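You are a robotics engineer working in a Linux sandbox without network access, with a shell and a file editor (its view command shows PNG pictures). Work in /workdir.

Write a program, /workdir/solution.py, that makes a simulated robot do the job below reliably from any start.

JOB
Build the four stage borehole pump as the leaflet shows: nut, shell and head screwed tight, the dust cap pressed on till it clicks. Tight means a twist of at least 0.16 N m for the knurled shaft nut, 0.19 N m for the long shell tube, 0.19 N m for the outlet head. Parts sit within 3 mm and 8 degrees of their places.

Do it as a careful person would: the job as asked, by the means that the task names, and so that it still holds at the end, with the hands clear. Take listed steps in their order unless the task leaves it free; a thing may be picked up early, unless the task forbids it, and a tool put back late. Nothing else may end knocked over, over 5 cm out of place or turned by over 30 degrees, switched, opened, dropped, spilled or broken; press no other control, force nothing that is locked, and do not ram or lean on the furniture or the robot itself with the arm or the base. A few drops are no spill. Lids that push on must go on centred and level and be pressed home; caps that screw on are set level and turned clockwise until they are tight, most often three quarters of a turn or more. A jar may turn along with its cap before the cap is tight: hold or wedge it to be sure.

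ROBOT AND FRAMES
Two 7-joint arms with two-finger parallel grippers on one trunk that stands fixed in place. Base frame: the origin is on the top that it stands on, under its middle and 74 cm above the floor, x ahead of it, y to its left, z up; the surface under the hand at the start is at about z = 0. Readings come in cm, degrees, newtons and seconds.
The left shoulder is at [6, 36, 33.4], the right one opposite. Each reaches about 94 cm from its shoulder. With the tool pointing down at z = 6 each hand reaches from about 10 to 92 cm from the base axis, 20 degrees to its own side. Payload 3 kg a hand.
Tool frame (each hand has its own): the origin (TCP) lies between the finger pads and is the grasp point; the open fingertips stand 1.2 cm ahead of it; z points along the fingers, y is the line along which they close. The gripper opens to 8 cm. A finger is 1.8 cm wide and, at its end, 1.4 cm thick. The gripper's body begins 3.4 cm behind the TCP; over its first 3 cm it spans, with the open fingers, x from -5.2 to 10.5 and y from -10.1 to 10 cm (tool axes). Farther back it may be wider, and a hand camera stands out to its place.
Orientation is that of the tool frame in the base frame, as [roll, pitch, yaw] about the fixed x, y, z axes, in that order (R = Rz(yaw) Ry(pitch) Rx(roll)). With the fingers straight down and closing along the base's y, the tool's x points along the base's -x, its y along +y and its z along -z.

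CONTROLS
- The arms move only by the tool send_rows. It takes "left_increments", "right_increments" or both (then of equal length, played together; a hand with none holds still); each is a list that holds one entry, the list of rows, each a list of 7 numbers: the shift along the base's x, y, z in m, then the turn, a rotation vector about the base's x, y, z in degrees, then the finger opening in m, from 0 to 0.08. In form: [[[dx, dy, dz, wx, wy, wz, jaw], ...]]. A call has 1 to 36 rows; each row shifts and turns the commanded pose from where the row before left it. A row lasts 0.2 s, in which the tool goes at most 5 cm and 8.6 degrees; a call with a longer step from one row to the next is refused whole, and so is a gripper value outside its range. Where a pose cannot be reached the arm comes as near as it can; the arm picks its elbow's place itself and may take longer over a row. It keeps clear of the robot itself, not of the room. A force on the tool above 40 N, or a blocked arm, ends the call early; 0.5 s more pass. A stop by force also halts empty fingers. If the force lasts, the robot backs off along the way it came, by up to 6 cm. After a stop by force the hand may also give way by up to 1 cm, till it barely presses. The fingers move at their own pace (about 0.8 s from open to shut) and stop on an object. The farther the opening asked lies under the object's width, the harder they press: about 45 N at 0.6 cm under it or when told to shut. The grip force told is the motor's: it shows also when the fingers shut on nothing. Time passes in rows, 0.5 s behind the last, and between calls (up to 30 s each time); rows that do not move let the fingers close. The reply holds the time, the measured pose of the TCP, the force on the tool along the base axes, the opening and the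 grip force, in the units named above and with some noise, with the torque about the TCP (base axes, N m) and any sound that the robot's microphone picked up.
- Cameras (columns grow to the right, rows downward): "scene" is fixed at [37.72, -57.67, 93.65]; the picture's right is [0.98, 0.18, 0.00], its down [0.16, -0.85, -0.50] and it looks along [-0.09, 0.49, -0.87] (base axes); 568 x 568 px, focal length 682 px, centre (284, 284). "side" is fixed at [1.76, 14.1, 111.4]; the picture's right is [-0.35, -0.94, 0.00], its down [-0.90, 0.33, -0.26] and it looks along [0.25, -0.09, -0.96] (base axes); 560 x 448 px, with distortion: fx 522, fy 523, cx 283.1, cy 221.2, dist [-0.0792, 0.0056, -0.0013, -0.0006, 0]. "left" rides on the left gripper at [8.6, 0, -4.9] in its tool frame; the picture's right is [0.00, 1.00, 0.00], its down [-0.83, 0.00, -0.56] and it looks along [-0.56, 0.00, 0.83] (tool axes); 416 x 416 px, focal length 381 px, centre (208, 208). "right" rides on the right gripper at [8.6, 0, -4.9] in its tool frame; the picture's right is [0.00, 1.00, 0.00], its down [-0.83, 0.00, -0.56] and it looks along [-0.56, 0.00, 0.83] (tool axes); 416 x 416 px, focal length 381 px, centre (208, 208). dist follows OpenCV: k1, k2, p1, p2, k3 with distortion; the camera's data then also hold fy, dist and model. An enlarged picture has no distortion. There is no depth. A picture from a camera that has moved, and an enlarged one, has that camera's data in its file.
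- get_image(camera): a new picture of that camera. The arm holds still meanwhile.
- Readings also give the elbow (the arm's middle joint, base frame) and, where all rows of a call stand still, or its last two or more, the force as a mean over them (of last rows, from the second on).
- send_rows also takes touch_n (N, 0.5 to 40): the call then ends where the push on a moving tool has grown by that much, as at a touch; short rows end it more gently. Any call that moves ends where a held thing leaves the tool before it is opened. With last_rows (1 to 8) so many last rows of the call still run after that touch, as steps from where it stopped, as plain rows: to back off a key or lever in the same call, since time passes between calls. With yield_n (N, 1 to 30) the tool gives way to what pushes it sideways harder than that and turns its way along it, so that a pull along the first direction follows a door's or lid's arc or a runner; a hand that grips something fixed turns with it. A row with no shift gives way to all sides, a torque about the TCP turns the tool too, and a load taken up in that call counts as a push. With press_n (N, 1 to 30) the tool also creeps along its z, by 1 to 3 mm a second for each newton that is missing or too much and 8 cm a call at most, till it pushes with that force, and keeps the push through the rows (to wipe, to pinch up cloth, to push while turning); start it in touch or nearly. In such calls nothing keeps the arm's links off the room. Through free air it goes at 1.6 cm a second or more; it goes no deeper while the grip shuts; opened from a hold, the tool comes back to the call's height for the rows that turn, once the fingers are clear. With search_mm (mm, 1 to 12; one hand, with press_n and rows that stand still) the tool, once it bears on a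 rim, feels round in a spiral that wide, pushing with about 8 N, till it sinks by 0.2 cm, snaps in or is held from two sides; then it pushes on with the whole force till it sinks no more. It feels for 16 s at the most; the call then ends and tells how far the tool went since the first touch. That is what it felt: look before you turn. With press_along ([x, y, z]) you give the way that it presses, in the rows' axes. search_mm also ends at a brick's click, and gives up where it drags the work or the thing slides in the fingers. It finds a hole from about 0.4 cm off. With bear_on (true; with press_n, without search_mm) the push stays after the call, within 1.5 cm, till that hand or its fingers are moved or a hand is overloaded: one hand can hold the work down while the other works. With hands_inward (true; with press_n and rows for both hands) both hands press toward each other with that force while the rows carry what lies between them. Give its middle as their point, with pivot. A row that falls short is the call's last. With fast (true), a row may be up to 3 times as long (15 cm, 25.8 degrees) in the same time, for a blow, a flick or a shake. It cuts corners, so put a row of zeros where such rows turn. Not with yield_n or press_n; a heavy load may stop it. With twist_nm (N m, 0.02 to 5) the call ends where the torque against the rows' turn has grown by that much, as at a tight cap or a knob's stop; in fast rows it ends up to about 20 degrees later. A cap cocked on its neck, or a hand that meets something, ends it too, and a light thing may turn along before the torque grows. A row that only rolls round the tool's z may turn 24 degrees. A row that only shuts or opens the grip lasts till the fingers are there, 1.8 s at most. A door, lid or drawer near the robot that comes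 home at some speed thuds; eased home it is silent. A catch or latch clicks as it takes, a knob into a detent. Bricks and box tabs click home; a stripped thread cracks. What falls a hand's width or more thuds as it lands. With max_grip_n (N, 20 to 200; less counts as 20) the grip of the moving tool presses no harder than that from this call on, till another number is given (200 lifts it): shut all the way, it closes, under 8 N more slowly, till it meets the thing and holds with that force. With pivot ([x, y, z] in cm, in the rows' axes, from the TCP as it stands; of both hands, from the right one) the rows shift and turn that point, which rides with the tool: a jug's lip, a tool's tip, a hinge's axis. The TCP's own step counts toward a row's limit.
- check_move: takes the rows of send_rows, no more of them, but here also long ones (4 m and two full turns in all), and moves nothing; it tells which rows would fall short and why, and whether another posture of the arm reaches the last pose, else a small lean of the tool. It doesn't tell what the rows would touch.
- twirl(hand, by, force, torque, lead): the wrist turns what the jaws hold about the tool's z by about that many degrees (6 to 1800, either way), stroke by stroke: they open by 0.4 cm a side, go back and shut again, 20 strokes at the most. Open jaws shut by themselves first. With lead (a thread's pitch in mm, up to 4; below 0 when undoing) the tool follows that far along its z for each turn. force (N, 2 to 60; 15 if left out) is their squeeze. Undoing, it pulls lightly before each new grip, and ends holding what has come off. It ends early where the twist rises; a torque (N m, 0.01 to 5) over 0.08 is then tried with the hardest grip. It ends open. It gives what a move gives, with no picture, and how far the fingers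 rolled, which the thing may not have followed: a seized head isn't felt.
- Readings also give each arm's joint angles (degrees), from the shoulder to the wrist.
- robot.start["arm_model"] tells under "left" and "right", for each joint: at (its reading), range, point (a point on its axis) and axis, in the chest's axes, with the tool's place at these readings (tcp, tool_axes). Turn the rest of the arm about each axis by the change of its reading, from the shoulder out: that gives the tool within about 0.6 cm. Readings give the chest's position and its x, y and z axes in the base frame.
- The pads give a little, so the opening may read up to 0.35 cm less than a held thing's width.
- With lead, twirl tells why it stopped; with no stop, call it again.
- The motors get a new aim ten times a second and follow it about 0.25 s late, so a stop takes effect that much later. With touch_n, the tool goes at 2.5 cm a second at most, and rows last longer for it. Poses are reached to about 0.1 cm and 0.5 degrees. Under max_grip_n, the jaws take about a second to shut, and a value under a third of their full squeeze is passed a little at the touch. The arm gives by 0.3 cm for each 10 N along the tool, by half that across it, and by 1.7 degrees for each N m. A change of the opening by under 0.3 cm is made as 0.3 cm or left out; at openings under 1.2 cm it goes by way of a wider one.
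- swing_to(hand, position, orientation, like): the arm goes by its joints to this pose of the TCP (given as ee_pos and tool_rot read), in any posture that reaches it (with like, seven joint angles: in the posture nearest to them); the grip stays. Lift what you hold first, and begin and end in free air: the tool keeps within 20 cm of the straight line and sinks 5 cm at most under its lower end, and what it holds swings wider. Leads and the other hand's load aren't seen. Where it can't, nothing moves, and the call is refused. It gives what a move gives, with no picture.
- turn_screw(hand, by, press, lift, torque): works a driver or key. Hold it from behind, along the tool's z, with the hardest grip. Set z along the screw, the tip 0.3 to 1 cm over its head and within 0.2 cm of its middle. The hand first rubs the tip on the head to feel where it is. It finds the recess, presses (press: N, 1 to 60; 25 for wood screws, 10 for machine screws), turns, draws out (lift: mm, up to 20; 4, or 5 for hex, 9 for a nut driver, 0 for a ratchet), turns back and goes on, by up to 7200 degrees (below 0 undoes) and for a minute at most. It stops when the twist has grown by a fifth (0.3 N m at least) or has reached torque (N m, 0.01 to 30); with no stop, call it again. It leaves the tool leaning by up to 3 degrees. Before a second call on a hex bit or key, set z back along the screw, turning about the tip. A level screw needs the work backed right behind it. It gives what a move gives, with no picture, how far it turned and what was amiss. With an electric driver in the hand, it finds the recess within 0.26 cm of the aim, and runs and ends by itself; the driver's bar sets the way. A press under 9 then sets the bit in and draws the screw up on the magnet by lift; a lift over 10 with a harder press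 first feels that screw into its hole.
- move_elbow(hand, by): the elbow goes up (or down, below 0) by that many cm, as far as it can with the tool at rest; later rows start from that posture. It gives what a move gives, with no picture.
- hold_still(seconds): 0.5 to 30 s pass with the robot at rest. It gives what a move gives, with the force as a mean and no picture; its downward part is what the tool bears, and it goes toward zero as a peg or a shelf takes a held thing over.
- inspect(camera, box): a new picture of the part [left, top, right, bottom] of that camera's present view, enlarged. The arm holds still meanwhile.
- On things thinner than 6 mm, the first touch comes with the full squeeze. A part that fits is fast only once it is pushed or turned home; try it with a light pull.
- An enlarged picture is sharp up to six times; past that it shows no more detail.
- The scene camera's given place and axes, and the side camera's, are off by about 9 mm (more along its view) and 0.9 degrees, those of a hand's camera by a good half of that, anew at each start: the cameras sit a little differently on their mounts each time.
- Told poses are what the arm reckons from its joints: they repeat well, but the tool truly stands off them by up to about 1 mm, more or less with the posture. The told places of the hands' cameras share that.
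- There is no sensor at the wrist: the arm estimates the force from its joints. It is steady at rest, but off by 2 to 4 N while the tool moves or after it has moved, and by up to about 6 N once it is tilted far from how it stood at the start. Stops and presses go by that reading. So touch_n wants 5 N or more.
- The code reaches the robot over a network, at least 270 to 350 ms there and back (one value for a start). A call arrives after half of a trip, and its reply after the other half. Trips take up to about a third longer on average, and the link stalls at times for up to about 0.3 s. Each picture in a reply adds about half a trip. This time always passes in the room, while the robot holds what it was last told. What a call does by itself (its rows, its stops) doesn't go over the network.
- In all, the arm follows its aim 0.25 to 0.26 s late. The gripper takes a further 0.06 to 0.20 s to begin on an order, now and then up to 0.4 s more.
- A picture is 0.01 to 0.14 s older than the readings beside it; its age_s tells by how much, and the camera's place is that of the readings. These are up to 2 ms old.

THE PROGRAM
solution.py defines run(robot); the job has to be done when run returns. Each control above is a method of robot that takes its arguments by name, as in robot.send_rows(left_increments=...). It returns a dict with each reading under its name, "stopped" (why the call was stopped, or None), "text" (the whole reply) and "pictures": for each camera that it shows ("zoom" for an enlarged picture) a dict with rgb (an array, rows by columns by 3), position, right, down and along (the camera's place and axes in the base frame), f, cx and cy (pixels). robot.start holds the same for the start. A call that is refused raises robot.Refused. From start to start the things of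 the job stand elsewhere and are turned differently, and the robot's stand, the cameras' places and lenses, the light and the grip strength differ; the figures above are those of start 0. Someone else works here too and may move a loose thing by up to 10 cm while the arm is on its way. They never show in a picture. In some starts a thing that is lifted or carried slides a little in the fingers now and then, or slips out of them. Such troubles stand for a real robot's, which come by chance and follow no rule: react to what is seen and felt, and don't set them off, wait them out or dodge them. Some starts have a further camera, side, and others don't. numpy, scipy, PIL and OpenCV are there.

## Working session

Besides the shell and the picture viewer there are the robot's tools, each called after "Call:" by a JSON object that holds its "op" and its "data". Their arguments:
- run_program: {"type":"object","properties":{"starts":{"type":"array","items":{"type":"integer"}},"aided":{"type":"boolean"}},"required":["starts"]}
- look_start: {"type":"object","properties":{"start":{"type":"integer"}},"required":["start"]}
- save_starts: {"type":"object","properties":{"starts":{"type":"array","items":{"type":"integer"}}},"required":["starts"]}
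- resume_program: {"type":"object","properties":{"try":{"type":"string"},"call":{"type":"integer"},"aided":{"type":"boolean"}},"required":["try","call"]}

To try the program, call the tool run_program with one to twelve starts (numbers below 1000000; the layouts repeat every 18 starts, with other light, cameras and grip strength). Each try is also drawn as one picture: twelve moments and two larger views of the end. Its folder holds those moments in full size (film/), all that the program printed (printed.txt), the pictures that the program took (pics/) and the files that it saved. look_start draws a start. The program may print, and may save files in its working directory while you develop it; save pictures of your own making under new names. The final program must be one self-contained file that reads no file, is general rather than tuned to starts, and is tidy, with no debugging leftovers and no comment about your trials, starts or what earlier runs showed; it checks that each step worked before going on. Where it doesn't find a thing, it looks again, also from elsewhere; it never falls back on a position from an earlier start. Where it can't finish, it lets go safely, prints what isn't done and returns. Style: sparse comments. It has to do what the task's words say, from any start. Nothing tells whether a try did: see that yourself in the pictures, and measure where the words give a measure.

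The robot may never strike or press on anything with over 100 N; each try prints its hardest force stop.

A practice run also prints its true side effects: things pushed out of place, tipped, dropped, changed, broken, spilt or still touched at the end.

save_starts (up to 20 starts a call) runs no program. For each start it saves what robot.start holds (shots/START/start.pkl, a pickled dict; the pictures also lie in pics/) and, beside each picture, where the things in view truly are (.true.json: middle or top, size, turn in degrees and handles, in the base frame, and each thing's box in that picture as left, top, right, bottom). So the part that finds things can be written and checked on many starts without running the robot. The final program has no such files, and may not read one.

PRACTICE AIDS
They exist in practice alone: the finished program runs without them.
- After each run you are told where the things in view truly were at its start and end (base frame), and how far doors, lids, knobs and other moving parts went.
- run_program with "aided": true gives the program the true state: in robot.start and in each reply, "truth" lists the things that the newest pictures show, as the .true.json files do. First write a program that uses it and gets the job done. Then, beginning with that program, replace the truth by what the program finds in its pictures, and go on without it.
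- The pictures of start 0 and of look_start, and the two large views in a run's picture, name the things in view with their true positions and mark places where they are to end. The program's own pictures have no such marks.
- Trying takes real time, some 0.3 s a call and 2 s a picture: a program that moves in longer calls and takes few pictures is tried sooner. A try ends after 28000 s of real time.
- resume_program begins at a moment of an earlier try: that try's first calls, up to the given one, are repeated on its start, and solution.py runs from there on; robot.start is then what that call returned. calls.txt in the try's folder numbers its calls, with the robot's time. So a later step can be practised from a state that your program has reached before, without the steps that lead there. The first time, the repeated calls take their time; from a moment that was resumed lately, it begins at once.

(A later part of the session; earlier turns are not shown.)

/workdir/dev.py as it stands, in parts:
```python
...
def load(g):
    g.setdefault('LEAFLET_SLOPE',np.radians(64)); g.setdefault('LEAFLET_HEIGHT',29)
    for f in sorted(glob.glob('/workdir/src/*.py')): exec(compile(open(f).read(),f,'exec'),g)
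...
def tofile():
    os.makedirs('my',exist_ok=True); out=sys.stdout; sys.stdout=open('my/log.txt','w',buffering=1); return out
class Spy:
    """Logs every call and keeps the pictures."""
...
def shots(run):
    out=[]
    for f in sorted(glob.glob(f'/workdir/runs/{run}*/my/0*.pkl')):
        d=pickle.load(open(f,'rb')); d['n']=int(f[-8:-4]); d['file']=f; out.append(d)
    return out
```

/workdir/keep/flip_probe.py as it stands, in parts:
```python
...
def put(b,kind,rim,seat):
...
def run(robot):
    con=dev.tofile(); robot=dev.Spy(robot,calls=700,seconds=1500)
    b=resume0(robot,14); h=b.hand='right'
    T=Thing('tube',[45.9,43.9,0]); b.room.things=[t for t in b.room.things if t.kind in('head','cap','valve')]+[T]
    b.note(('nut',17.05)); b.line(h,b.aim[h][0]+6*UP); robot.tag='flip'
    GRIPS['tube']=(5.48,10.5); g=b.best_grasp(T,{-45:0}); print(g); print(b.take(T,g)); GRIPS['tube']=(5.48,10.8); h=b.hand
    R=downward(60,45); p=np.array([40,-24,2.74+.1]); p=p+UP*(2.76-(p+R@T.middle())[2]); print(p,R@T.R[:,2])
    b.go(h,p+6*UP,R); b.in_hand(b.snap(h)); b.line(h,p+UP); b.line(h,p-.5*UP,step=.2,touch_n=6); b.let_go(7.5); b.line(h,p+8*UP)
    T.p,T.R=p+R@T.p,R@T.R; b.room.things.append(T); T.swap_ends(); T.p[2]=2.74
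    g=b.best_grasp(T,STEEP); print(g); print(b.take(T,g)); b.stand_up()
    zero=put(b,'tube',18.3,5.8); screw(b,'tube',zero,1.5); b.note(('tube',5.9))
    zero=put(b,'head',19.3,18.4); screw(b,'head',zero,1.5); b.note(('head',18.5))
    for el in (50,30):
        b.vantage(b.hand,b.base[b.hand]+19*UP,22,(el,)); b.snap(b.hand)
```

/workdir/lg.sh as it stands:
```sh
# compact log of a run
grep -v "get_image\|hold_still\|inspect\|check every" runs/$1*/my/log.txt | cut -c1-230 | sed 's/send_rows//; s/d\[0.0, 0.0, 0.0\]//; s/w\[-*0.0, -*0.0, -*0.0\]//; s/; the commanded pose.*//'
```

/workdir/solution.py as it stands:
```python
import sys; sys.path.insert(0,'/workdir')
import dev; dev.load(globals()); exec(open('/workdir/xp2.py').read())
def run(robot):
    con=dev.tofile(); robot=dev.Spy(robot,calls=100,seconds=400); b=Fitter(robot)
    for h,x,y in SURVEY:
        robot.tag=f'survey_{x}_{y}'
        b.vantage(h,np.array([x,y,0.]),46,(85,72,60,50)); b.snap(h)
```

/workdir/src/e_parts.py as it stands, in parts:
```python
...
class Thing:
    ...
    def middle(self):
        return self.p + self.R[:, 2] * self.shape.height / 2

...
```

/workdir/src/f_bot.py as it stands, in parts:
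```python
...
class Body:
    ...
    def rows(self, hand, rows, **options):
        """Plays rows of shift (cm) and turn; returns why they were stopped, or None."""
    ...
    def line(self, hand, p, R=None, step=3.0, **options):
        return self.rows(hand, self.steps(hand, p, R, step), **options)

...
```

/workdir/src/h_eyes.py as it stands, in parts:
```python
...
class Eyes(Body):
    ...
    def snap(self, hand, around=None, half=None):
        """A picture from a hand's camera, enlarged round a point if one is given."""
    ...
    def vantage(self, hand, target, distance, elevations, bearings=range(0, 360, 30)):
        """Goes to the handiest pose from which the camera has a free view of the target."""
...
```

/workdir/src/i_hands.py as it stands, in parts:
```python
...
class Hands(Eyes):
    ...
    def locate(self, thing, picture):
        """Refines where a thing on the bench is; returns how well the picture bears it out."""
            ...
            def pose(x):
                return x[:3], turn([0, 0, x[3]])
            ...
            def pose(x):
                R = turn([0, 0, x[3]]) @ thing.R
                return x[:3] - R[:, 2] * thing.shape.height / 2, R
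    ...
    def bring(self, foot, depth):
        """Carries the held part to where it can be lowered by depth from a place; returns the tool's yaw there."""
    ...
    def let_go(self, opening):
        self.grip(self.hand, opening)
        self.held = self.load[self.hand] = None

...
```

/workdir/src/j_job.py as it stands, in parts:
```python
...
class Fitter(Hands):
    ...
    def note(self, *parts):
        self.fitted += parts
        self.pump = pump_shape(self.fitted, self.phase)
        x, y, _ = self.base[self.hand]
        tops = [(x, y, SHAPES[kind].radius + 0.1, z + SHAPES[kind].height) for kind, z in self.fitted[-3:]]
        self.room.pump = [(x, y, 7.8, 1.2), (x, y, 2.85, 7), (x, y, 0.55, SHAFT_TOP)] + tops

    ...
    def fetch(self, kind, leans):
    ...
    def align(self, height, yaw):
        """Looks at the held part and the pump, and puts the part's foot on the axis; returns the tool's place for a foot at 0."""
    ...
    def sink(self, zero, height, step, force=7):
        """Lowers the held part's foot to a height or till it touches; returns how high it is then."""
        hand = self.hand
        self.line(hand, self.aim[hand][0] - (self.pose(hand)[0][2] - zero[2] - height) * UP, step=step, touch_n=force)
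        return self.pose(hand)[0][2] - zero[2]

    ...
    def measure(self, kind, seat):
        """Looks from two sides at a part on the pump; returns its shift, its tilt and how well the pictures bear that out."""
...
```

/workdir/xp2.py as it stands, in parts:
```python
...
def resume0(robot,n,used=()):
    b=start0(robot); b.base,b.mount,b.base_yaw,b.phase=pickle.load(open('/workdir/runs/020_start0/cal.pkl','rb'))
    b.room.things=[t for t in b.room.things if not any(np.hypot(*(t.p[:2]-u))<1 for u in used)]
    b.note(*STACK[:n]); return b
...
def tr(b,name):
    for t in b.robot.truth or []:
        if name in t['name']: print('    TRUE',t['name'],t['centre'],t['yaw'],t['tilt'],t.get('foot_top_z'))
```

Call:
{"op": "run_program", "data": {"starts": [6,7,8,9,10,11,12,13], "aided": true}}

```text
start 6: the program ran to its end; ended at 47 s after 27 calls; force stops 0; side effects: none; picture: runs/029_start6/film.png
truly, at the start (base frame, cm): strainer sleeve middle [19.6, 15.4, 1.4], turned -31.0 degrees; stage bowl middle [48.3, 21.7, 0.8], turned 163.0 degrees; stage impeller middle [16.3, -44.2, 0.9], turned -37.0 degrees; diffuser plate middle [18.6, 24.7, 0.5], turned -157.0 degrees; stage bowl middle [43.2, 6.3, 0.8], turned 166.0 degrees; stage impeller middle [32.1, -46.9, 0.9], turned 1.0 degrees; diffuser plate middle [45.9, 14.1, 0.5], turned 96.0 degrees; stage bowl middle [30.4, 14.0, 0.8], turned 166.0 degrees; stage impeller middle [11.4, -20.4, 0.9], turned -97.0 degrees; diffuser plate middle [34.4, -23.6, 0.5], turned -11.0 degrees; stage bowl middle [38.5, 26.2, 0.8], turned -139.0 degrees; stage impeller middle [51.7, -35.8, 0.9], turned 18.0 degrees; diffuser plate middle [25.9, -10.6, 0.5], turned 25.0 degrees; top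 bearing middle [17.9, -16.8, 0.7], turned 87.0 degrees; check valve middle [47.3, -29.8, 2.1], turned 4.0 degrees; knurled shaft nut middle [47.4, -3.9, 0.6], turned -72.0 degrees
truly, at the end (base frame, cm): strainer sleeve middle [19.6, 15.4, 1.4], turned -31.0 degrees; stage bowl middle [48.3, 21.7, 0.8], turned 163.0 degrees; stage impeller middle [16.3, -44.2, 0.9], turned -37.0 degrees; diffuser plate middle [18.6, 24.7, 0.5], turned -157.0 degrees; stage bowl middle [43.2, 6.3, 0.8], turned 166.0 degrees; stage impeller middle [32.1, -46.9, 0.9], turned 1.0 degrees; diffuser plate middle [45.9, 14.1, 0.5], turned 96.0 degrees; stage bowl middle [30.4, 14.0, 0.8], turned 166.0 degrees; stage impeller middle [11.4, -20.4, 0.9], turned -97.0 degrees; diffuser plate middle [34.4, -23.6, 0.5], turned -11.0 degrees; stage bowl middle [38.5, 26.2, 0.8], turned -139.0 degrees; stage impeller middle [51.7, -35.8, 0.9], turned 18.0 degrees; diffuser plate middle [25.9, -10.6, 0.5], turned 25.0 degrees; top bearing middle [17.9, -16.8, 0.7], turned 87.0 degrees; check valve middle [47.3, -29.8, 2.1], turned 4.0 degrees; knurled shaft nut middle [47.4, -3.9, 0.6], turned -72.0 degrees

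start 7: the program ran to its end; ended at 45 s after 27 calls; force stops 0; side effects: none; picture: runs/029_start7/film.png
truly, at the start (base frame, cm): strainer sleeve middle [20.0, 26.9, 1.4], turned 31.0 degrees; stage bowl middle [28.4, 7.5, 0.8], turned -152.0 degrees; stage impeller middle [36.0, 3.9, 0.9], turned 130.0 degrees; diffuser plate middle [22.1, 18.3, 0.5], turned 79.0 degrees; stage bowl middle [29.8, 32.0, 0.8], turned 11.0 degrees; stage impeller middle [35.2, -3.4, 0.9], turned -7.0 degrees; diffuser plate middle [25.1, 52.0, 0.5], turned -3.0 degrees; stage bowl middle [28.2, 41.2, 0.8], turned -126.0 degrees; stage impeller middle [22.0, -1.0, 0.9], turned 50.0 degrees; diffuser plate middle [26.2, -19.9, 0.5], turned 88.0 degrees; stage bowl middle [33.4, 24.1, 0.8], turned 16.0 degrees; stage impeller middle [28.6, -4.5, 0.9], turned 161.0 degrees; diffuser plate middle [45.8, -17.0, 0.5], turned -161.0 degrees; top bearing middle [13.3, 13.0, 0.7], turned -130.0 degrees; check valve middle [12.1, 2.1, 2.1], turned 36.0 degrees; knurled shaft nut middle [49.9, 38.6, 0.6], turned 140.0 degrees
truly, at the end (base frame, cm): strainer sleeve middle [20.0, 26.9, 1.4], turned 31.0 degrees; stage bowl middle [28.4, 7.5, 0.8], turned -152.0 degrees; stage impeller middle [36.0, 3.9, 0.9], turned 130.0 degrees; diffuser plate middle [22.1, 18.3, 0.5], turned 79.0 degrees; stage bowl middle [29.8, 32.0, 0.8], turned 11.0 degrees; stage impeller middle [35.2, -3.4, 0.9], turned -7.0 degrees; diffuser plate middle [25.1, 52.0, 0.5], turned -3.0 degrees; stage bowl middle [28.2, 41.2, 0.8], turned -126.0 degrees; stage impeller middle [22.0, -1.0, 0.9], turned 50.0 degrees; diffuser plate middle [26.2, -19.9, 0.5], turned 88.0 degrees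; stage bowl middle [33.4, 24.1, 0.8], turned 16.0 degrees; stage impeller middle [28.6, -4.5, 0.9], turned 161.0 degrees; diffuser plate middle [45.8, -17.0, 0.5], turned -161.0 degrees; top bearing middle [13.3, 13.0, 0.7], turned -130.0 degrees; check valve middle [12.1, 2.1, 2.1], turned 36.0 degrees; knurled shaft nut middle [49.9, 38.6, 0.6], turned 140.0 degrees

start 8: the program ran to its end; ended at 46 s after 27 calls; force stops 0; side effects: none; picture: runs/029_start8/film.png
truly, at the start (base frame, cm): strainer sleeve middle [25.5, 6.7, 1.4], turned 22.0 degrees; stage bowl middle [29.7, 15.6, 0.8], turned 132.0 degrees; stage impeller middle [18.1, 1.9, 0.9], turned -166.0 degrees; diffuser plate middle [9.2, 8.8, 0.5], turned 44.0 degrees; stage bowl middle [26.7, 26.4, 0.8], turned -106.0 degrees; stage impeller middle [44.9, -28.6, 0.9], turned -132.0 degrees; diffuser plate middle [49.2, 7.3, 0.5], turned 176.0 degrees; stage bowl middle [41.8, 35.4, 0.8], turned -172.0 degrees; stage impeller middle [40.8, -5.5, 0.9], turned -151.0 degrees; diffuser plate middle [33.6, -24.5, 0.5], turned 74.0 degrees; stage bowl middle [38.7, 16.7, 0.8], turned -166.0 degrees; stage impeller middle [25.0, -1.3, 0.9], turned -152.0 degrees; diffuser plate middle [21.0, -14.3, 0.5], turned -173.0 degrees; top bearing middle [22.2, -28.9, 0.7], turned 47.0 degrees; check valve middle [48.9, -9.1, 2.1], turned 10.0 degrees; knurled shaft nut middle [43.9, 26.2, 0.6], turned 25.0 degrees
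truly, at the end (base frame, cm): strainer sleeve middle [25.5, 6.7, 1.4], turned 22.0 degrees; stage bowl middle [29.7, 15.6, 0.8], turned 132.0 degrees; stage impeller middle [18.1, 1.9, 0.9], turned -166.0 degrees; diffuser plate middle [9.2, 8.8, 0.5], turned 44.0 degrees; stage bowl middle [26.7, 26.4, 0.8], turned -106.0 degrees; stage impeller middle [44.9, -28.6, 0.9], turned -132.0 degrees; diffuser plate middle [49.2, 7.3, 0.5], turned 176.0 degrees; stage bowl middle [41.8, 35.4, 0.8], turned -172.0 degrees; stage impeller middle [40.8, -5.5, 0.9], turned -151.0 degrees; diffuser plate middle [33.6, -24.5, 0.5], turned 74.0 degrees; stage bowl middle [38.7, 16.7, 0.8], turned -166.0 degrees; stage impeller middle [25.0, -1.3, 0.9], turned -152.0 degrees; diffuser plate middle [21.0, -14.3, 0.5], turned -173.0 degrees; top bearing middle [22.2, -28.9, 0.7], turned 47.0 degrees; check valve middle [48.9, -9.1, 2.1], turned 10.0 degrees; knurled shaft nut middle [43.9, 26.2, 0.6], turned 25.0 degrees

start 9: the program ran to its end; ended at 45 s after 27 calls; force stops 0; side effects: none; picture: runs/029_start9/film.png
truly, at the start (base frame, cm): strainer sleeve middle [8.7, 17.5, 1.4], turned -60.0 degrees; stage bowl middle [17.5, 8.7, 0.8], turned 126.0 degrees; stage impeller middle [30.0, -10.5, 0.9], turned 28.0 degrees; diffuser plate middle [26.5, 47.4, 0.5], turned 165.0 degrees; stage bowl middle [29.2, 32.9, 0.8], turned -11.0 degrees; stage impeller middle [50.9, -26.7, 0.9], turned -158.0 degrees; diffuser plate middle [37.2, 25.4, 0.5], turned -149.0 degrees; stage bowl middle [19.1, 28.3, 0.8], turned -95.0 degrees; stage impeller middle [21.7, -20.8, 0.9], turned -143.0 degrees; diffuser plate middle [47.3, 8.3, 0.5], turned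 -166.0 degrees; stage bowl middle [40.0, 38.5, 0.8], turned -2.0 degrees; stage impeller middle [27.2, -1.3, 0.9], turned 170.0 degrees; diffuser plate middle [32.5, -21.0, 0.5], turned -75.0 degrees; top bearing middle [39.2, -6.8, 0.7], turned 70.0 degrees; check valve middle [49.9, -5.6, 2.1], turned -156.0 degrees; knurled shaft nut middle [40.2, 14.2, 0.6], turned -30.0 degrees
truly, at the end (base frame, cm): strainer sleeve middle [8.7, 17.5, 1.4], turned -60.0 degrees; stage bowl middle [17.5, 8.7, 0.8], turned 126.0 degrees; stage impeller middle [30.0, -10.5, 0.9], turned 28.0 degrees; diffuser plate middle [26.5, 47.4, 0.5], turned 165.0 degrees; stage bowl middle [29.2, 32.9, 0.8], turned -11.0 degrees; stage impeller middle [50.9, -26.7, 0.9], turned -158.0 degrees; diffuser plate middle [37.2, 25.4, 0.5], turned -149.0 degrees; stage bowl middle [19.1, 28.3, 0.8], turned -95.0 degrees; stage impeller middle [21.7, -20.8, 0.9], turned -143.0 degrees; diffuser plate middle [47.3, 8.3, 0.5], turned -166.0 degrees; stage bowl middle [40.0, 38.5, 0.8], turned -2.0 degrees; stage impeller middle [27.2, -1.3, 0.9], turned 170.0 degrees; diffuser plate middle [32.5, -21.0, 0.5], turned -75.0 degrees; top bearing middle [39.2, -6.8, 0.7], turned 70.0 degrees; check valve middle [49.9, -5.6, 2.1], turned -156.0 degrees; knurled shaft nut middle [40.2, 14.2, 0.6], turned -30.0 degrees

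start 10: the program ran to its end; ended at 48 s after 27 calls; force stops 0; side effects: none; picture: runs/029_start10/film.png
truly, at the start (base frame, cm): strainer sleeve middle [22.2, -5.0, 1.4], turned -96.0 degrees; stage bowl middle [26.1, 16.7, 0.8], turned -167.0 degrees; stage impeller middle [31.1, -5.2, 0.9], turned 171.0 degrees; diffuser plate middle [14.4, -0.9, 0.5], turned 170.0 degrees; stage bowl middle [51.4, 37.5, 0.8], turned -67.0 degrees; stage impeller middle [35.6, -15.8, 0.9], turned -119.0 degrees; diffuser plate middle [27.5, 41.3, 0.5], turned -113.0 degrees; stage bowl middle [18.4, 27.7, 0.8], turned -127.0 degrees; stage impeller middle [16.8, -24.2, 0.9], turned 62.0 degrees; diffuser plate middle [47.5, -11.5, 0.5], turned -175.0 degrees; stage bowl middle [43.7, 13.4, 0.8], turned -134.0 degrees; stage impeller middle [35.8, -36.4, 0.9], turned -105.0 degrees; diffuser plate middle [27.7, -14.1, 0.5], turned 151.0 degrees; top bearing middle [13.7, -14.4, 0.7], turned 152.0 degrees; check valve middle [47.7, 5.3, 2.1], turned -45.0 degrees; knurled shaft nut middle [37.8, -5.3, 0.6], turned -173.0 degrees
truly, at the end (base frame, cm): strainer sleeve middle [22.2, -5.0, 1.4], turned -96.0 degrees; stage bowl middle [26.1, 16.7, 0.8], turned -167.0 degrees; stage impeller middle [31.1, -5.2, 0.9], turned 171.0 degrees; diffuser plate middle [14.4, -0.9, 0.5], turned 170.0 degrees; stage bowl middle [51.4, 37.5, 0.8], turned -67.0 degrees; stage impeller middle [35.6, -15.8, 0.9], turned -119.0 degrees; diffuser plate middle [27.5, 41.3, 0.5], turned -113.0 degrees; stage bowl middle [18.4, 27.7, 0.8], turned -127.0 degrees; stage impeller middle [16.8, -24.2, 0.9], turned 62.0 degrees; diffuser plate middle [47.5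, -11.5, 0.5], turned -175.0 degrees; stage bowl middle [43.7, 13.4, 0.8], turned -134.0 degrees; stage impeller middle [35.8, -36.4, 0.9], turned -105.0 degrees; diffuser plate middle [27.7, -14.1, 0.5], turned 151.0 degrees; top bearing middle [13.7, -14.4, 0.7], turned 152.0 degrees; check valve middle [47.7, 5.3, 2.1], turned -45.0 degrees; knurled shaft nut middle [37.8, -5.3, 0.6], turned -173.0 degrees

start 11: the program ran to its end; ended at 48 s after 27 calls; force stops 0; side effects: none; picture: runs/029_start11/film.png
truly, at the start (base frame, cm): strainer sleeve middle [12.1, 0.9, 1.4], turned -6.0 degrees; stage bowl middle [8.0, 16.7, 0.8], turned -70.0 degrees; stage impeller middle [19.4, -25.8, 0.9], turned 95.0 degrees; diffuser plate middle [44.2, 27.1, 0.5], turned -165.0 degrees; stage bowl middle [21.6, 10.3, 0.8], turned -24.0 degrees; stage impeller middle [23.0, -11.6, 0.9], turned 46.0 degrees; diffuser plate middle [36.1, 33.8, 0.5], turned 50.0 degrees; stage bowl middle [18.0, 21.7, 0.8], turned 94.0 degrees; stage impeller middle [29.0, -19.3, 0.9], turned 37.0 degrees; diffuser plate middle [9.4, -16.2, 0.5], turned 173.0 degrees; stage bowl middle [34.6, 12.7, 0.8], turned 43.0 degrees; stage impeller middle [49.1, 13.7, 0.9], turned 167.0 degrees; diffuser plate middle [32.8, -42.4, 0.5], turned 13.0 degrees; top bearing middle [48.2, 3.5, 0.7], turned -63.0 degrees; check valve middle [55.3, -33.9, 2.1], turned -29.0 degrees; knurled shaft nut middle [25.0, -0.4, 0.6], turned 93.0 degrees
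truly, at the end (base frame, cm): strainer sleeve middle [12.1, 0.9, 1.4], turned -6.0 degrees; stage bowl middle [8.0, 16.7, 0.8], turned -70.0 degrees; stage impeller middle [19.4, -25.8, 0.9], turned 95.0 degrees; diffuser plate middle [44.2, 27.1, 0.5], turned -165.0 degrees; stage bowl middle [21.6, 10.3, 0.8], turned -24.0 degrees; stage impeller middle [23.0, -11.6, 0.9], turned 46.0 degrees; diffuser plate middle [36.1, 33.8, 0.5], turned 50.0 degrees; stage bowl middle [18.0, 21.7, 0.8], turned 94.0 degrees; stage impeller middle [29.0, -19.3, 0.9], turned 37.0 degrees; diffuser plate middle [9.4, -16.2, 0.5], turned 173.0 degrees; stage bowl middle [34.6, 12.7, 0.8], turned 43.0 degrees; stage impeller middle [49.1, 13.7, 0.9], turned 167.0 degrees; diffuser plate middle [32.8, -42.4, 0.5], turned 13.0 degrees; top bearing middle [48.2, 3.5, 0.7], turned -63.0 degrees; check valve middle [55.3, -33.9, 2.1], turned -29.0 degrees; knurled shaft nut middle [25.0, -0.4, 0.6], turned 93.0 degrees

start 12: the program ran to its end; ended at 47 s after 27 calls; force stops 0; side effects: none; picture: runs/029_start12/film.png
truly, at the start (base frame, cm): strainer sleeve middle [15.6, 12.0, 1.4], turned 138.0 degrees; stage bowl middle [13.9, -4.1, 0.8], turned 14.0 degrees; stage impeller middle [49.4, 4.6, 0.9], turned 57.0 degrees; diffuser plate middle [22.9, 45.1, 0.5], turned -48.0 degrees; stage bowl middle [46.0, 51.6, 0.8], turned 179.0 degrees; stage impeller middle [24.1, -13.5, 0.9], turned 170.0 degrees; diffuser plate middle [48.0, 17.2, 0.5], turned -167.0 degrees; stage bowl middle [19.4, 24.0, 0.8], turned 173.0 degrees; stage impeller middle [41.8, -14.3, 0.9], turned -170.0 degrees; diffuser plate middle [10.4, -15.2, 0.5], turned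 -21.0 degrees; stage bowl middle [32.2, 40.4, 0.8], turned 87.0 degrees; stage impeller middle [21.6, 2.1, 0.9], turned 52.0 degrees; diffuser plate middle [32.8, -14.3, 0.5], turned -28.0 degrees; top bearing middle [32.0, 19.7, 0.7], turned 56.0 degrees; check valve middle [23.6, -20.8, 2.1], turned 56.0 degrees; knurled shaft nut middle [38.4, 26.5, 0.6], turned -106.0 degrees
truly, at the end (base frame, cm): strainer sleeve middle [15.6, 12.0, 1.4], turned 138.0 degrees; stage bowl middle [13.9, -4.1, 0.8], turned 14.0 degrees; stage impeller middle [49.4, 4.6, 0.9], turned 57.0 degrees; diffuser plate middle [22.9, 45.1, 0.5], turned -48.0 degrees; stage bowl middle [46.0, 51.6, 0.8], turned 179.0 degrees; stage impeller middle [24.1, -13.5, 0.9], turned 170.0 degrees; diffuser plate middle [48.0, 17.2, 0.5], turned -167.0 degrees; stage bowl middle [19.4, 24.0, 0.8], turned 173.0 degrees; stage impeller middle [41.8, -14.3, 0.9], turned -170.0 degrees; diffuser plate middle [10.4, -15.2, 0.5], turned -21.0 degrees; stage bowl middle [32.2, 40.4, 0.8], turned 87.0 degrees; stage impeller middle [21.6, 2.1, 0.9], turned 52.0 degrees; diffuser plate middle [32.8, -14.3, 0.5], turned -28.0 degrees; top bearing middle [32.0, 19.7, 0.7], turned 56.0 degrees; check valve middle [23.6, -20.8, 2.1], turned 56.0 degrees; knurled shaft nut middle [38.4, 26.5, 0.6], turned -106.0 degrees

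start 13: the program ran to its end; ended at 49 s after 27 calls; force stops 0; side effects: none; picture: runs/029_start13/film.png
truly, at the start (base frame, cm): strainer sleeve middle [37.9, -19.7, 1.4], turned 71.0 degrees; stage bowl middle [27.9, -13.7, 0.8], turned 156.0 degrees; stage impeller middle [49.0, -7.5, 0.9], turned -118.0 degrees; diffuser plate middle [26.4, 13.2, 0.5], turned -178.0 degrees; stage bowl middle [47.2, 15.6, 0.8], turned 28.0 degrees; stage impeller middle [24.9, -36.3, 0.9], turned 9.0 degrees; diffuser plate middle [35.3, 15.8, 0.5], turned 170.0 degrees; stage bowl middle [27.5, 26.6, 0.8], turned 36.0 degrees; stage impeller middle [20.5, -16.9, 0.9], turned -92.0 degrees; diffuser plate middle [28.5, -24.9, 0.5], turned 55.0 degrees; stage bowl middle [28.6, -2.3, 0.8], turned 91.0 degrees; stage impeller middle [20.4, -45.8, 0.9], turned 132.0 degrees; diffuser plate middle [32.6, -37.3, 0.5], turned -71.0 degrees; top bearing middle [27.2, 4.8, 0.7], turned -154.0 degrees; check valve middle [11.4, -11.5, 2.1], turned 140.0 degrees; knurled shaft nut middle [49.5, 6.8, 0.6], turned -33.0 degrees
truly, at the end (base frame, cm): strainer sleeve middle [37.9, -19.7, 1.4], turned 71.0 degrees; stage bowl middle [27.9, -13.7, 0.8], turned 156.0 degrees; stage impeller middle [49.0, -7.5, 0.9], turned -118.0 degrees; diffuser plate middle [26.4, 13.2, 0.5], turned -178.0 degrees; stage bowl middle [47.2, 15.6, 0.8], turned 28.0 degrees; stage impeller middle [24.9, -36.3, 0.9], turned 9.0 degrees; diffuser plate middle [35.3, 15.8, 0.5], turned 170.0 degrees; stage bowl middle [27.5, 26.6, 0.8], turned 36.0 degrees; stage impeller middle [20.5, -16.9, 0.9], turned -92.0 degrees; diffuser plate middle [28.5, -24.9, 0.5],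 turned 55.0 degrees; stage bowl middle [28.6, -2.3, 0.8], turned 91.0 degrees; stage impeller middle [20.4, -45.8, 0.9], turned 132.0 degrees; diffuser plate middle [32.6, -37.3, 0.5], turned -71.0 degrees; top bearing middle [27.2, 4.8, 0.7], turned -154.0 degrees; check valve middle [11.4, -11.5, 2.1], turned 140.0 degrees; knurled shaft nut middle [49.5, 6.8, 0.6], turned -33.0 degrees
```

```bash
cd /workdir; python3 - <<'E'
import sys; sys.path.insert(0,'.')
import dev,glob,pickle
for s in range(6,14):
    seen=set()
    for d in dev.shots(f'029_start{s}'):
        for t in d['truth'] or []:
            if t['name'] not in seen and not any(k in t['name'] for k in('stage','diffuser','sleeve','bearing','nut','valve')):
                seen.add(t['name']); print(s,t['name'],t['centre'],t['yaw'],t['tilt'],t['size'] if 'tube' not in t['name'] and s==6 else '')
E
```

```text
(no output)
```

```bash
cd /workdir; python3 - <<'E'
import sys; sys.path.insert(0,'.')
import dev,glob,pickle
for d in dev.shots('029_start6'): print(d['n'],d['tag'],[t['name'][:10] for t in d['truth'] or []])
E
ls runs/029_start6 runs/029_start6/pics | head -40; cat runs/029_start6/printed.txt | head
```

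```text
4 survey_42_-14 ['strainer s', 'stage bowl', 'stage impe', 'diffuser p', 'stage bowl', 'stage impe', 'diffuser p', 'stage bowl', 'stage impe', 'diffuser p', 'stage bowl', 'stage impe', 'diffuser p', 'top bearin', 'check valv', 'knurled sh']
7 survey_44_-42 ['strainer s', 'stage bowl', 'stage impe', 'diffuser p', 'stage bowl', 'stage impe', 'diffuser p', 'stage bowl', 'stage impe', 'diffuser p', 'stage bowl', 'stage impe', 'diffuser p', 'top bearin', 'check valv', 'knurled sh']
10 survey_16_-44 ['strainer s', 'stage bowl', 'stage impe', 'diffuser p', 'stage bowl', 'stage impe', 'diffuser p', 'stage bowl', 'stage impe', 'diffuser p', 'stage bowl', 'stage impe', 'diffuser p', 'top bearin', 'check valv', 'knurled sh']
13 survey_10_-14 ['strainer s', 'stage bowl', 'stage impe', 'diffuser p', 'stage bowl', 'stage impe', 'diffuser p', 'stage bowl', 'stage impe', 'diffuser p', 'stage bowl', 'stage impe', 'diffuser p', 'top bearin', 'check valv', 'knurled sh']
16 survey_12_14 ['strainer s', 'stage bowl', 'stage impe', 'diffuser p', 'stage bowl', 'stage impe', 'diffuser p', 'stage bowl', 'stage impe', 'diffuser p', 'stage bowl', 'stage impe', 'diffuser p', 'top bearin', 'check valv', 'knurled sh']
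21 survey_42_14 ['strainer s', 'stage bowl', 'stage impe', 'diffuser p', 'stage bowl', 'stage impe', 'diffuser p', 'stage bowl', 'stage impe', 'diffuser p', 'stage bowl', 'stage impe', 'diffuser p', 'top bearin', 'check valv', 'knurled sh']
24 survey_44_42 ['strainer s', 'stage bowl', 'stage impe', 'diffuser p', 'stage bowl', 'stage impe', 'diffuser p', 'stage bowl', 'stage impe', 'diffuser p', 'stage bowl', 'stage impe', 'diffuser p', 'top bearin', 'check valv', 'knurled sh']
27 survey_22_42 ['strainer s', 'stage bowl', 'stage impe', 'diffuser p', 'stage bowl', 'stage impe', 'diffuser p', 'stage bowl', 'stage impe', 'diffuser p', 'stage bowl', 'stage impe', 'diffuser p', 'top bearin', 'check valv', 'knurled sh']
runs/029_start6:
calls.txt
film
film.png
my
pics
printed.txt
solution.py

runs/029_start6/pics:
000_left.json
000_left.png
000_right.json
000_right.png
000_scene.json
000_scene.png
000_side.json
000_side.png
005_right.json
005_right.png
008_right.json
008_right.png
012_right.json
012_right.png
016_right.json
016_right.png
020_right.json
020_right.png
027_left.json
027_left.png
030_left.json
030_left.png
034_left.json
034_left.png
```

```bash
cd /workdir; python3 - <<'E'
s=open('keep/flip_probe.py').read()
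i=s.index("    zero=put(b,'tube'")
s=s[:i]+'''    robot.tag='bench'
    b.vantage(b.hand,T.middle(),26,(55,65)); b.locate(T,b.snap(b.hand)); hand=b.hand
    b.fetch('head',LEVEL); h=b.hand; b.room.things.remove(T)
    b.base[h]=T.p*[1,1,0]; b.pump=SHAPES['tube']; b.room.pump=[(*T.p[:2],2.8,1),(*T.p[:2],2.8,13.4)]
    yaw=b.bring(b.base[h]+16.4*UP,4); zero=b.align(13.9,yaw)
    print('reached',b.sink(zero,12.2,.1,6)); b.snap(h); tr(b,'head'); tr(b,'tube')
    b.rows(h,[np.zeros(6)]*4,press_n=8,search_mm=2);  b.snap(h); tr(b,'head'); tr(b,'tube')
    b.line(h,b.aim[h][0]+2*UP,step=.2,touch_n=8); b.snap(h); tr(b,'head'); tr(b,'tube')
'''
open('solution.py','w').write(s)
E
```

```text
(no output)
```

Call:
{"op": "resume_program", "data": {"try": "022_start0", "call": 542, "aided": true}}

```text
start 0: the program crashed; ended at 1266 s after 68 calls; force stops 1, the hardest at 40 N; side effects: bp diffuser is still touched; bp head is still touched; bp bearing is still touched; picture: runs/030_start0/film.png
truly, at the start (base frame, cm): strainer sleeve middle [25.7, 20.9, 1.4], turned -80.0 degrees; stage bowl middle [11.4, -8.1, 0.8], turned 74.0 degrees; stage impeller middle [47.3, -5.7, 0.9], turned 15.0 degrees; diffuser plate middle [19.4, 36.0, 0.5], turned 58.0 degrees; stage bowl middle [27.6, 3.3, 0.8], turned -58.0 degrees; stage impeller middle [37.9, -36.4, 0.9], turned -25.0 degrees; diffuser plate middle [36.2, 25.2, 0.5], turned 114.0 degrees; stage bowl middle [35.1, 14.2, 0.8], turned 64.0 degrees; stage impeller middle [27.2, -25.3, 0.9], turned 167.0 degrees; diffuser plate middle [3.7, -21.6, 0.5], turned -147.0 degrees; stage bowl middle [11.3, 6.8, 0.8], turned -146.0 degrees; stage impeller middle [35.0, -4.5, 0.9], turned -165.0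 degrees; diffuser plate middle [41.3, -17.5, 0.5], turned -23.0 degrees; top bearing middle [14.0, 19.0, 0.7], turned 58.0 degrees; check valve middle [32.7, -17.5, 2.1], turned -96.0 degrees; knurled shaft nut middle [40.8, -8.4, 0.6], turned -108.0 degrees
truly, at the end (base frame, cm): strainer sleeve middle [38.5, 4.0, 4.4], turned -68.0 degrees; stage bowl middle [38.6, 4.1, 9.8], turned 132.0 degrees; stage bowl middle [38.6, 4.1, 14.1], turned -19.0 degrees; diffuser plate middle [38.6, 4.0, 10.8], turned 98.0 degrees; stage bowl middle [38.5, 4.0, 7.6], turned 24.0 degrees; diffuser plate middle [38.6, 4.1, 13.1], turned -59.0 degrees; stage bowl middle [38.7, 4.1, 11.9], turned -172.0 degrees; diffuser plate middle [38.5, 4.1, 8.7], turned -14.0 degrees; top bearing middle [38.5, 4.1, 16.2], turned 131.0 degrees; check valve middle [32.7, -17.5, 2.1], turned -96.0 degrees; long shell tube middle [37.9, 27.9, 6.7], turned -126.0 degrees; outlet head middle [34.7, 1.1, 14.0], turned 61.0 degrees; dust cap middle [45.8, 14.8, 1.1], turned 10.0 degrees; leaflet middle [63.4, 4.0, 13.3], turned -90.0 degrees
Traceback (most recent call last):
  File "solution.py", line 35, in run
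    yaw=b.bring(b.base[h]+16.4*UP,4); zero=b.align(13.9,yaw)
  File "/workdir/src/i_hands.py", line 173, in bring
    self.travel(hand, best[2])
    ~~~~~~~~~~~^^^^^^^^^^^^^^^
  File "/workdir/src/f_bot.py", line 212, in travel
    raise Trouble(stopped)
<run_path>.Trouble: stopped (left hand): the force on the tool passed its limit at 40 N (the readings are from after the stop); the commanded pose is now the measured one
```

```bash
cd /workdir; sh lg.sh 030 | grep -v "swing_to\| n1 d" | tail -32
```

```text
  [24] 1185.7  r n3 d[0.01, 0.0, 8.05]  j7.5  -> [39.96, -24.01, 11.15] [180.0, -44.9, -119.9] F[1.1, -0.6, -2.6] Tz0.18 w7.48 0.0
(np.float64(4.195439272583664), 'left', np.float64(60.418243403699336), 0, array([ 87.76,  56.47, -30.17,  71.74,  29.18,  59.25, 114.45]))
  [26] 1190.2  l n1   j7.3  -> [44.61, 35.99, 57.96] [177.6, 6.6, 159.9] F[-0.5, 1.8, -1.4] Tz-0.14 w7.32 0.0
  [28] 1196.8  l n3 d[-0.2, -7.0, -3.0]  j7.3  -> [34.73, -33.26, 10.77] [-180.0, 0.1, -119.6] F[-0.6, 1.4, -1.0] Tz0.06 w7.32 0.2
located tube [ 38.3  -29.07   2.75   0.65] 0.68
  [32] 1202.8  l n7 d[0.97, -0.41, -6.48] w[0.0, 0.0, 0.7] j7.3 {'touch_n': 9} -> [35.74, -33.67, 4.31] [-179.9, -0.1, -119.1] F[0.0, 1.1, 0.2] Tz0.16 w7.32 0.1
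  [33] 1204.2  l n3 d[-0.0, -0.0, -1.5]  j7.3 {'touch_n': 9} -> [35.76, -33.75, 2.78] [180.0, -0.1, -119.1] F[-0.3, 0.7, 1.1] Tz0.05 w7.32 0.1
  [37] 1209.6  l n1   j0.0 {'max_grip_n': 200} -> [35.77, -33.75, 2.84] [180.0, 0.0, -119.1] F[-0.2, 0.1, -1.3] Tz-0.08 w5.35 44.5
  [38] 1211.2  l n3 d[0.0, 0.0, 1.5]  j0.0  -> [35.79, -33.75, 4.38] [-179.9, -0.2, -119.1] F[-1.2, 1.0, -3.8] Tz-0.01 w5.34 45.3
  [39] 1213.2  l n5 d[-0.94, 0.45, 6.4]  j0.0  -> [34.85, -33.34, 10.33] [-179.9, 0.1, -119.1] F[-0.9, 0.6, -5.4] Tz-0.21 w5.34 44.9
      >> left hand out of reach, approached as far as the arm can: row 5 (row 5: the arm would meet the other arm; short by 0.5 cm and 0.0 degrees)
None
  [40] 1215.7  l n3 d[0.25, 6.93, 2.6] w[-0.0, -0.2, -0.2] j0.0  -> [35.05, -26.33, 12.85] [-179.9, 0.1, -119.1] F[0.0, 0.4, -5.3] Tz-0.04 w5.32 44.0
  [43] 1223.5  l n6 d[0.0, -0.0, -16.0]  j0.0  -> [38.14, 28.09, 16.95] [-33.8, -89.6, 54.0] F[-2.8, 2.3, -4.0] Tz0.28 w5.32 43.8
   loose [-0.01 -0.03  0.35 -0.05  5.29  0.  ] 0.68
in hand tube [-0.01 -0.03  0.35 -0.05  5.29  0.  ] 0.68
  [46] 1226.9  l n2 d[-0.14, -0.02, -3.97] w[1.8, -5.0, 0.0] j0.0  -> [37.94, 28.04, 12.98] [-178.2, -85.2, -161.9] F[-1.9, 1.4, -2.2] Tz0.34 w5.32 44.0
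  [47] 1229.3  l n8 d[0.0, 0.0, -1.5]  j0.0 {'touch_n': 6} -> [37.96, 27.97, 12.01] [-178.8, -85.3, -161.3] F[0.7, 3.8, 0.8] Tz0.43 w5.32 43.7
      >> stopped in row 7 (left hand): the force on the tool changed by as much as was asked
  [48] 1230.7  l n1   j7.3  -> [37.96, 27.97, 12.0] [-178.8, -85.3, -161.3] F[0.6, 3.6, 1.0] Tz0.44 w7.32 0.0
  [50] 1233.3  l n3 d[5.62, 2.04, 3.02]  j7.3  -> [43.5, 30.1, 15.53] [-179.7, -85.1, -160.4] F[-1.6, 1.4, -2.1] Tz0.01 w7.32 0.1
located tube [37.88 27.88 -0.   -0.36] 0.71
== head [26.8 -8.9  0. ] 0.04 ('left', 240, 0) [ 67.  14.  -2. 139.   1.  28. -55.]
  [54] 1240.6  l n1   j6.3  -> [34.89, 22.58, 23.25] [180.0, 0.8, -119.9] F[-0.1, 1.6, -1.1] Tz0.0 w6.32 0.0
  [56] 1247.1  l n3 d[0.0, -0.0, -8.0]  j6.3  -> [26.83, -8.89, 11.19] [-179.9, -0.2, 60.0] F[-1.6, 2.1, 0.0] Tz0.08 w6.32 0.1
located head [ 26.86  -8.89   0.04 -11.72] 0.63
  [60] 1253.1  l n7 d[0.06, 0.02, -6.48]  j6.3 {'touch_n': 9} -> [26.84, -8.92, 4.67] [-179.9, -0.1, 60.0] F[-1.2, 2.7, -1.0] Tz0.21 w6.32 0.1
  [61] 1254.5  l n3 d[-0.0, -0.0, -1.5]  j6.3 {'touch_n': 9} -> [26.85, -8.92, 3.2] [-180.0, -0.1, 60.0] F[-1.9, 2.2, -1.1] Tz0.16 w6.32 0.0
  [65] 1259.8  l n1   j0.0 {'max_grip_n': 200} -> [26.81, -8.89, 3.2] [179.8, 0.2, 60.0] F[-0.4, 2.9, -0.6] Tz0.0 w4.69 45.3
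  [66] 1261.3  l n3 d[0.0, 0.0, 1.5]  j0.0  -> [26.8, -8.85, 4.69] [179.9, 0.2, 60.0] F[-2.6, -0.2, -6.3] Tz0.01 w4.69 44.9
  [67] 1263.2  l n5 d[-0.03, -0.04, 6.43]  j0.0  -> [26.76, -8.9, 11.17] [179.9, 0.2, 60.0] F[-0.6, 0.4, -6.8] Tz-0.17 w4.69 45.3
      >> stopped (left hand): the force on the tool passed its limit at 40 N (the readings are from after the stop)
```

```bash
cd /workdir; sed -i "s/b.room.pump=\[(\*T.p\[:2\],2.8,1),(\*T.p\[:2\],2.8,13.4)\]/b.room.pump=b.room.pump+[(*T.p[:2],2.8,13.4)]/; s/b.bring(b.base\[h\]+16.4\*UP,4)/b.bring(b.base[h]+16.4*UP,1)/" solution.py; tail -8 solution.py
```

```text
    robot.tag='bench'
    b.vantage(b.hand,T.middle(),26,(55,65)); b.locate(T,b.snap(b.hand)); hand=b.hand
    b.fetch('head',LEVEL); h=b.hand; b.room.things.remove(T)
    b.base[h]=T.p*[1,1,0]; b.pump=SHAPES['tube']; b.room.pump=b.room.pump+[(*T.p[:2],2.8,13.4)]
    yaw=b.bring(b.base[h]+16.4*UP,1); zero=b.align(13.9,yaw)
    print('reached',b.sink(zero,12.2,.1,6)); b.snap(h); tr(b,'head'); tr(b,'tube')
    b.rows(h,[np.zeros(6)]*4,press_n=8,search_mm=2);  b.snap(h); tr(b,'head'); tr(b,'tube')
    b.line(h,b.aim[h][0]+2*UP,step=.2,touch_n=8); b.snap(h); tr(b,'head'); tr(b,'tube')
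```

Call:
{"op": "resume_program", "data": {"try": "022_start0", "call": 542, "aided": true}}

```text
start 0: the program ran to its end; ended at 1302 s after 80 calls; force stops 0; side effects: bp head is still touched; picture: runs/031_start0/film.png
truly, at the start (base frame, cm): strainer sleeve middle [25.7, 20.9, 1.4], turned -80.0 degrees; stage bowl middle [11.4, -8.1, 0.8], turned 74.0 degrees; stage impeller middle [47.3, -5.7, 0.9], turned 15.0 degrees; diffuser plate middle [19.4, 36.0, 0.5], turned 58.0 degrees; stage bowl middle [27.6, 3.3, 0.8], turned -58.0 degrees; stage impeller middle [37.9, -36.4, 0.9], turned -25.0 degrees; diffuser plate middle [36.2, 25.2, 0.5], turned 114.0 degrees; stage bowl middle [35.1, 14.2, 0.8], turned 64.0 degrees; stage impeller middle [27.2, -25.3, 0.9], turned 167.0 degrees; diffuser plate middle [3.7, -21.6, 0.5], turned -147.0 degrees; stage bowl middle [11.3, 6.8, 0.8], turned -146.0 degrees; stage impeller middle [35.0, -4.5, 0.9], turned -165.0 degrees; diffuser plate middle [41.3, -17.5, 0.5], turned -23.0 degrees; top bearing middle [14.0, 19.0, 0.7], turned 58.0 degrees; check valve middle [32.7, -17.5, 2.1], turned -96.0 degrees; knurled shaft nut middle [40.8, -8.4, 0.6], turned -108.0 degrees
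truly, at the end (base frame, cm): strainer sleeve middle [38.5, 4.0, 4.4], turned -68.0 degrees; stage bowl middle [38.6, 4.1, 9.8], turned 132.0 degrees; diffuser plate middle [38.5, 4.0, 15.2], turned 115.0 degrees; stage bowl middle [38.5, 4.0, 14.1], turned -38.0 degrees; diffuser plate middle [38.5, 4.0, 10.8], turned 94.0 degrees; stage bowl middle [38.5, 4.0, 7.6], turned 24.0 degrees; diffuser plate middle [38.5, 4.0, 13.0], turned -67.0 degrees; stage bowl middle [38.5, 4.0, 11.9], turned -176.0 degrees; diffuser plate middle [38.5, 4.1, 8.7], turned -14.0 degrees; top bearing middle [38.4, 4.0, 16.2], turned 118.0 degrees; check valve middle [32.7, -17.5, 2.1], turned -96.0 degrees; knurled shaft nut middle [38.5, 4.0, 17.7], turned -113.0 degrees; long shell tube middle [38.2, 28.1, 8.5], turned -90.0 degrees; outlet head middle [38.2, 28.1, 16.9], turned 82.0 degrees; dust cap middle [45.8, 14.8, 1.1], turned 10.0 degrees; leaflet middle [63.4, 4.0, 13.3], turned -90.0 degrees
```

```bash
cd /workdir; sh lg.sh 031 | grep -v "swing_to\| n1 d" | tail -18
```

```text
  [64] 1260.3  l n3 d[0.0, 0.0, 1.5]  j0.0  -> [26.74, -8.86, 4.66] [180.0, -0.2, 60.1] F[-0.8, -0.2, -5.8] Tz0.03 w4.66 44.8
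  [65] 1262.2  l n5 d[0.02, -0.07, 6.48]  j0.0  -> [26.81, -8.9, 11.19] [180.0, -0.2, 60.1] F[-0.6, 2.9, -5.7] Tz-0.18 w4.66 45.1
  [66] 1265.0  l n5 d[0.01, -0.06, 12.02] w[0.1, 0.0, 0.2] j0.0  -> [26.76, -8.91, 23.27] [180.0, -0.1, 60.1] F[0.0, 0.4, -5.8] Tz0.04 w4.66 44.4
   loose [ 0.07 -0.02 -0.11  0.06 -0.98 -0.01] 0.63
in hand head [ 0.02 -0.02 -0.02  0.01 -0.05 -1.16] 0.61
pump [ 0.04 -0.01  0.01] 0.67
  [72] 1275.2  l n17 d[0.0, 0.0, -1.69]  j0.0 {'touch_n': 6} -> [38.0, 27.96, 16.34] [-179.9, -0.1, 100.1] F[-1.4, 0.7, -3.3] Tz0.03 w4.66 45.4
      >> stopped in row 10 (left hand): the force on the tool changed by as much as was asked
reached 13.24096986448631
    TRUE outlet head [38.0, 28.0, 15.2] 81.0 0 [13.1, 17.3]
    TRUE long shell tube [38.0, 28.0, 6.7] -104.0 0 [0.0, 13.4]
  [75] 1294.6  l n4   j0.0 {'press_n': 8, 'search_mm': 2} -> [38.14, 28.0, 16.34] [-179.5, -0.1, 99.1] F[-3.9, 0.9, 4.7] Tz-0.06 w4.66 45.1
      >> the left tool went since the first touch: [0.13, 0.09, 0.01]
    TRUE outlet head [38.1, 28.1, 15.2] 81.0 1 [13.1, 17.3]
    TRUE long shell tube [38.0, 28.1, 6.7] -91.0 1 [0.0, 13.5]
  [78] 1299.8  l n11 d[0.0, 0.0, 2.0]  j0.0 {'touch_n': 8} -> [38.17, 28.01, 18.11] [180.0, -0.2, 99.9] F[-1.3, 2.6, -10.1] Tz-0.18 w4.66 45.0
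    TRUE outlet head [38.2, 28.1, 16.9] 82.0 0 [14.8, 19.1]
    TRUE long shell tube [38.2, 28.1, 8.5] -90.0 0 [1.8, 15.2]
```

```bash
cd /workdir; tail -1 runs/027_start0/calls.txt; cat > solution.py <<'E'
import sys; sys.path.insert(0,'/workdir')
import dev; dev.load(globals()); exec(open('/workdir/xp2.py').read())
def run(robot):
    con=dev.tofile(); robot=dev.Spy(robot,calls=700,seconds=1500)
    b=resume0(robot,14); h=b.hand='right'
    b.room.things=[t for t in b.room.things if t.kind in('cap','valve')]
    b.note(('nut',17.05),('tube',5.9),('head',18.5)); robot.tag='valve'
    b.fetch('valve',LEVEL); h=b.hand
    yaw=b.bring(b.base[h]+25.7*UP,6); zero=b.align(23.2,yaw)
    print('reached',b.sink(zero,19.8,.2,6)); b.snap(h); tr(b,'valve'); b.let_go(2.4); b.line(h,zero+25*UP)
    b.measure('valve',19.3); tr(b,'valve'); b.note(('valve',19.3)); robot.tag='cap'
    b.fetch('cap',LEVEL); h=b.hand
    yaw=b.bring(b.base[h]+26.5*UP,4.5); zero=b.align(24,yaw)
    print('reached',b.sink(zero,21.8,.1,6)); b.snap(h); tr(b,'cap')
    for f in (10,15,20,25,30):
        r=b.rows(h,[np.zeros(6)]*8,press_n=f); print('z',b.pose(h)[0]-zero); b.snap(h); tr(b,'cap')
    b.line(h,b.aim[h][0]+.6*UP,step=.1,touch_n=6); b.snap(h); tr(b,'cap')
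    b.let_go(5.5); b.line(h,zero+27*UP); b.measure('cap',22.2); tr(b,'cap'); tr(b,'valve')
E
```

```text
682 1566.9 s get_image
```

Call:
{"op": "resume_program", "data": {"try": "027_start0", "call": 682, "aided": true}}

```text
start 0: the program ran to its end; ended at 1573 s after 78 calls; force stops 0; side effects: none; picture: runs/032_start0/film.png
truly, at the start (base frame, cm): strainer sleeve middle [25.7, 20.9, 1.4], turned -80.0 degrees; stage bowl middle [11.4, -8.1, 0.8], turned 74.0 degrees; stage impeller middle [47.3, -5.7, 0.9], turned 15.0 degrees; diffuser plate middle [19.4, 36.0, 0.5], turned 58.0 degrees; stage bowl middle [27.6, 3.3, 0.8], turned -58.0 degrees; stage impeller middle [37.9, -36.4, 0.9], turned -25.0 degrees; diffuser plate middle [36.2, 25.2, 0.5], turned 114.0 degrees; stage bowl middle [35.1, 14.2, 0.8], turned 64.0 degrees; stage impeller middle [27.2, -25.3, 0.9], turned 167.0 degrees; diffuser plate middle [3.7, -21.6, 0.5], turned -147.0 degrees; stage bowl middle [11.3, 6.8, 0.8], turned -146.0 degrees; stage impeller middle [35.0, -4.5, 0.9], turned -165.0 degrees; diffuser plate middle [41.3, -17.5, 0.5], turned -23.0 degrees; top bearing middle [14.0, 19.0, 0.7], turned 58.0 degrees; check valve middle [32.7, -17.5, 2.1], turned -96.0 degrees; knurled shaft nut middle [40.8, -8.4, 0.6], turned -108.0 degrees
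truly, at the end (base frame, cm):
```

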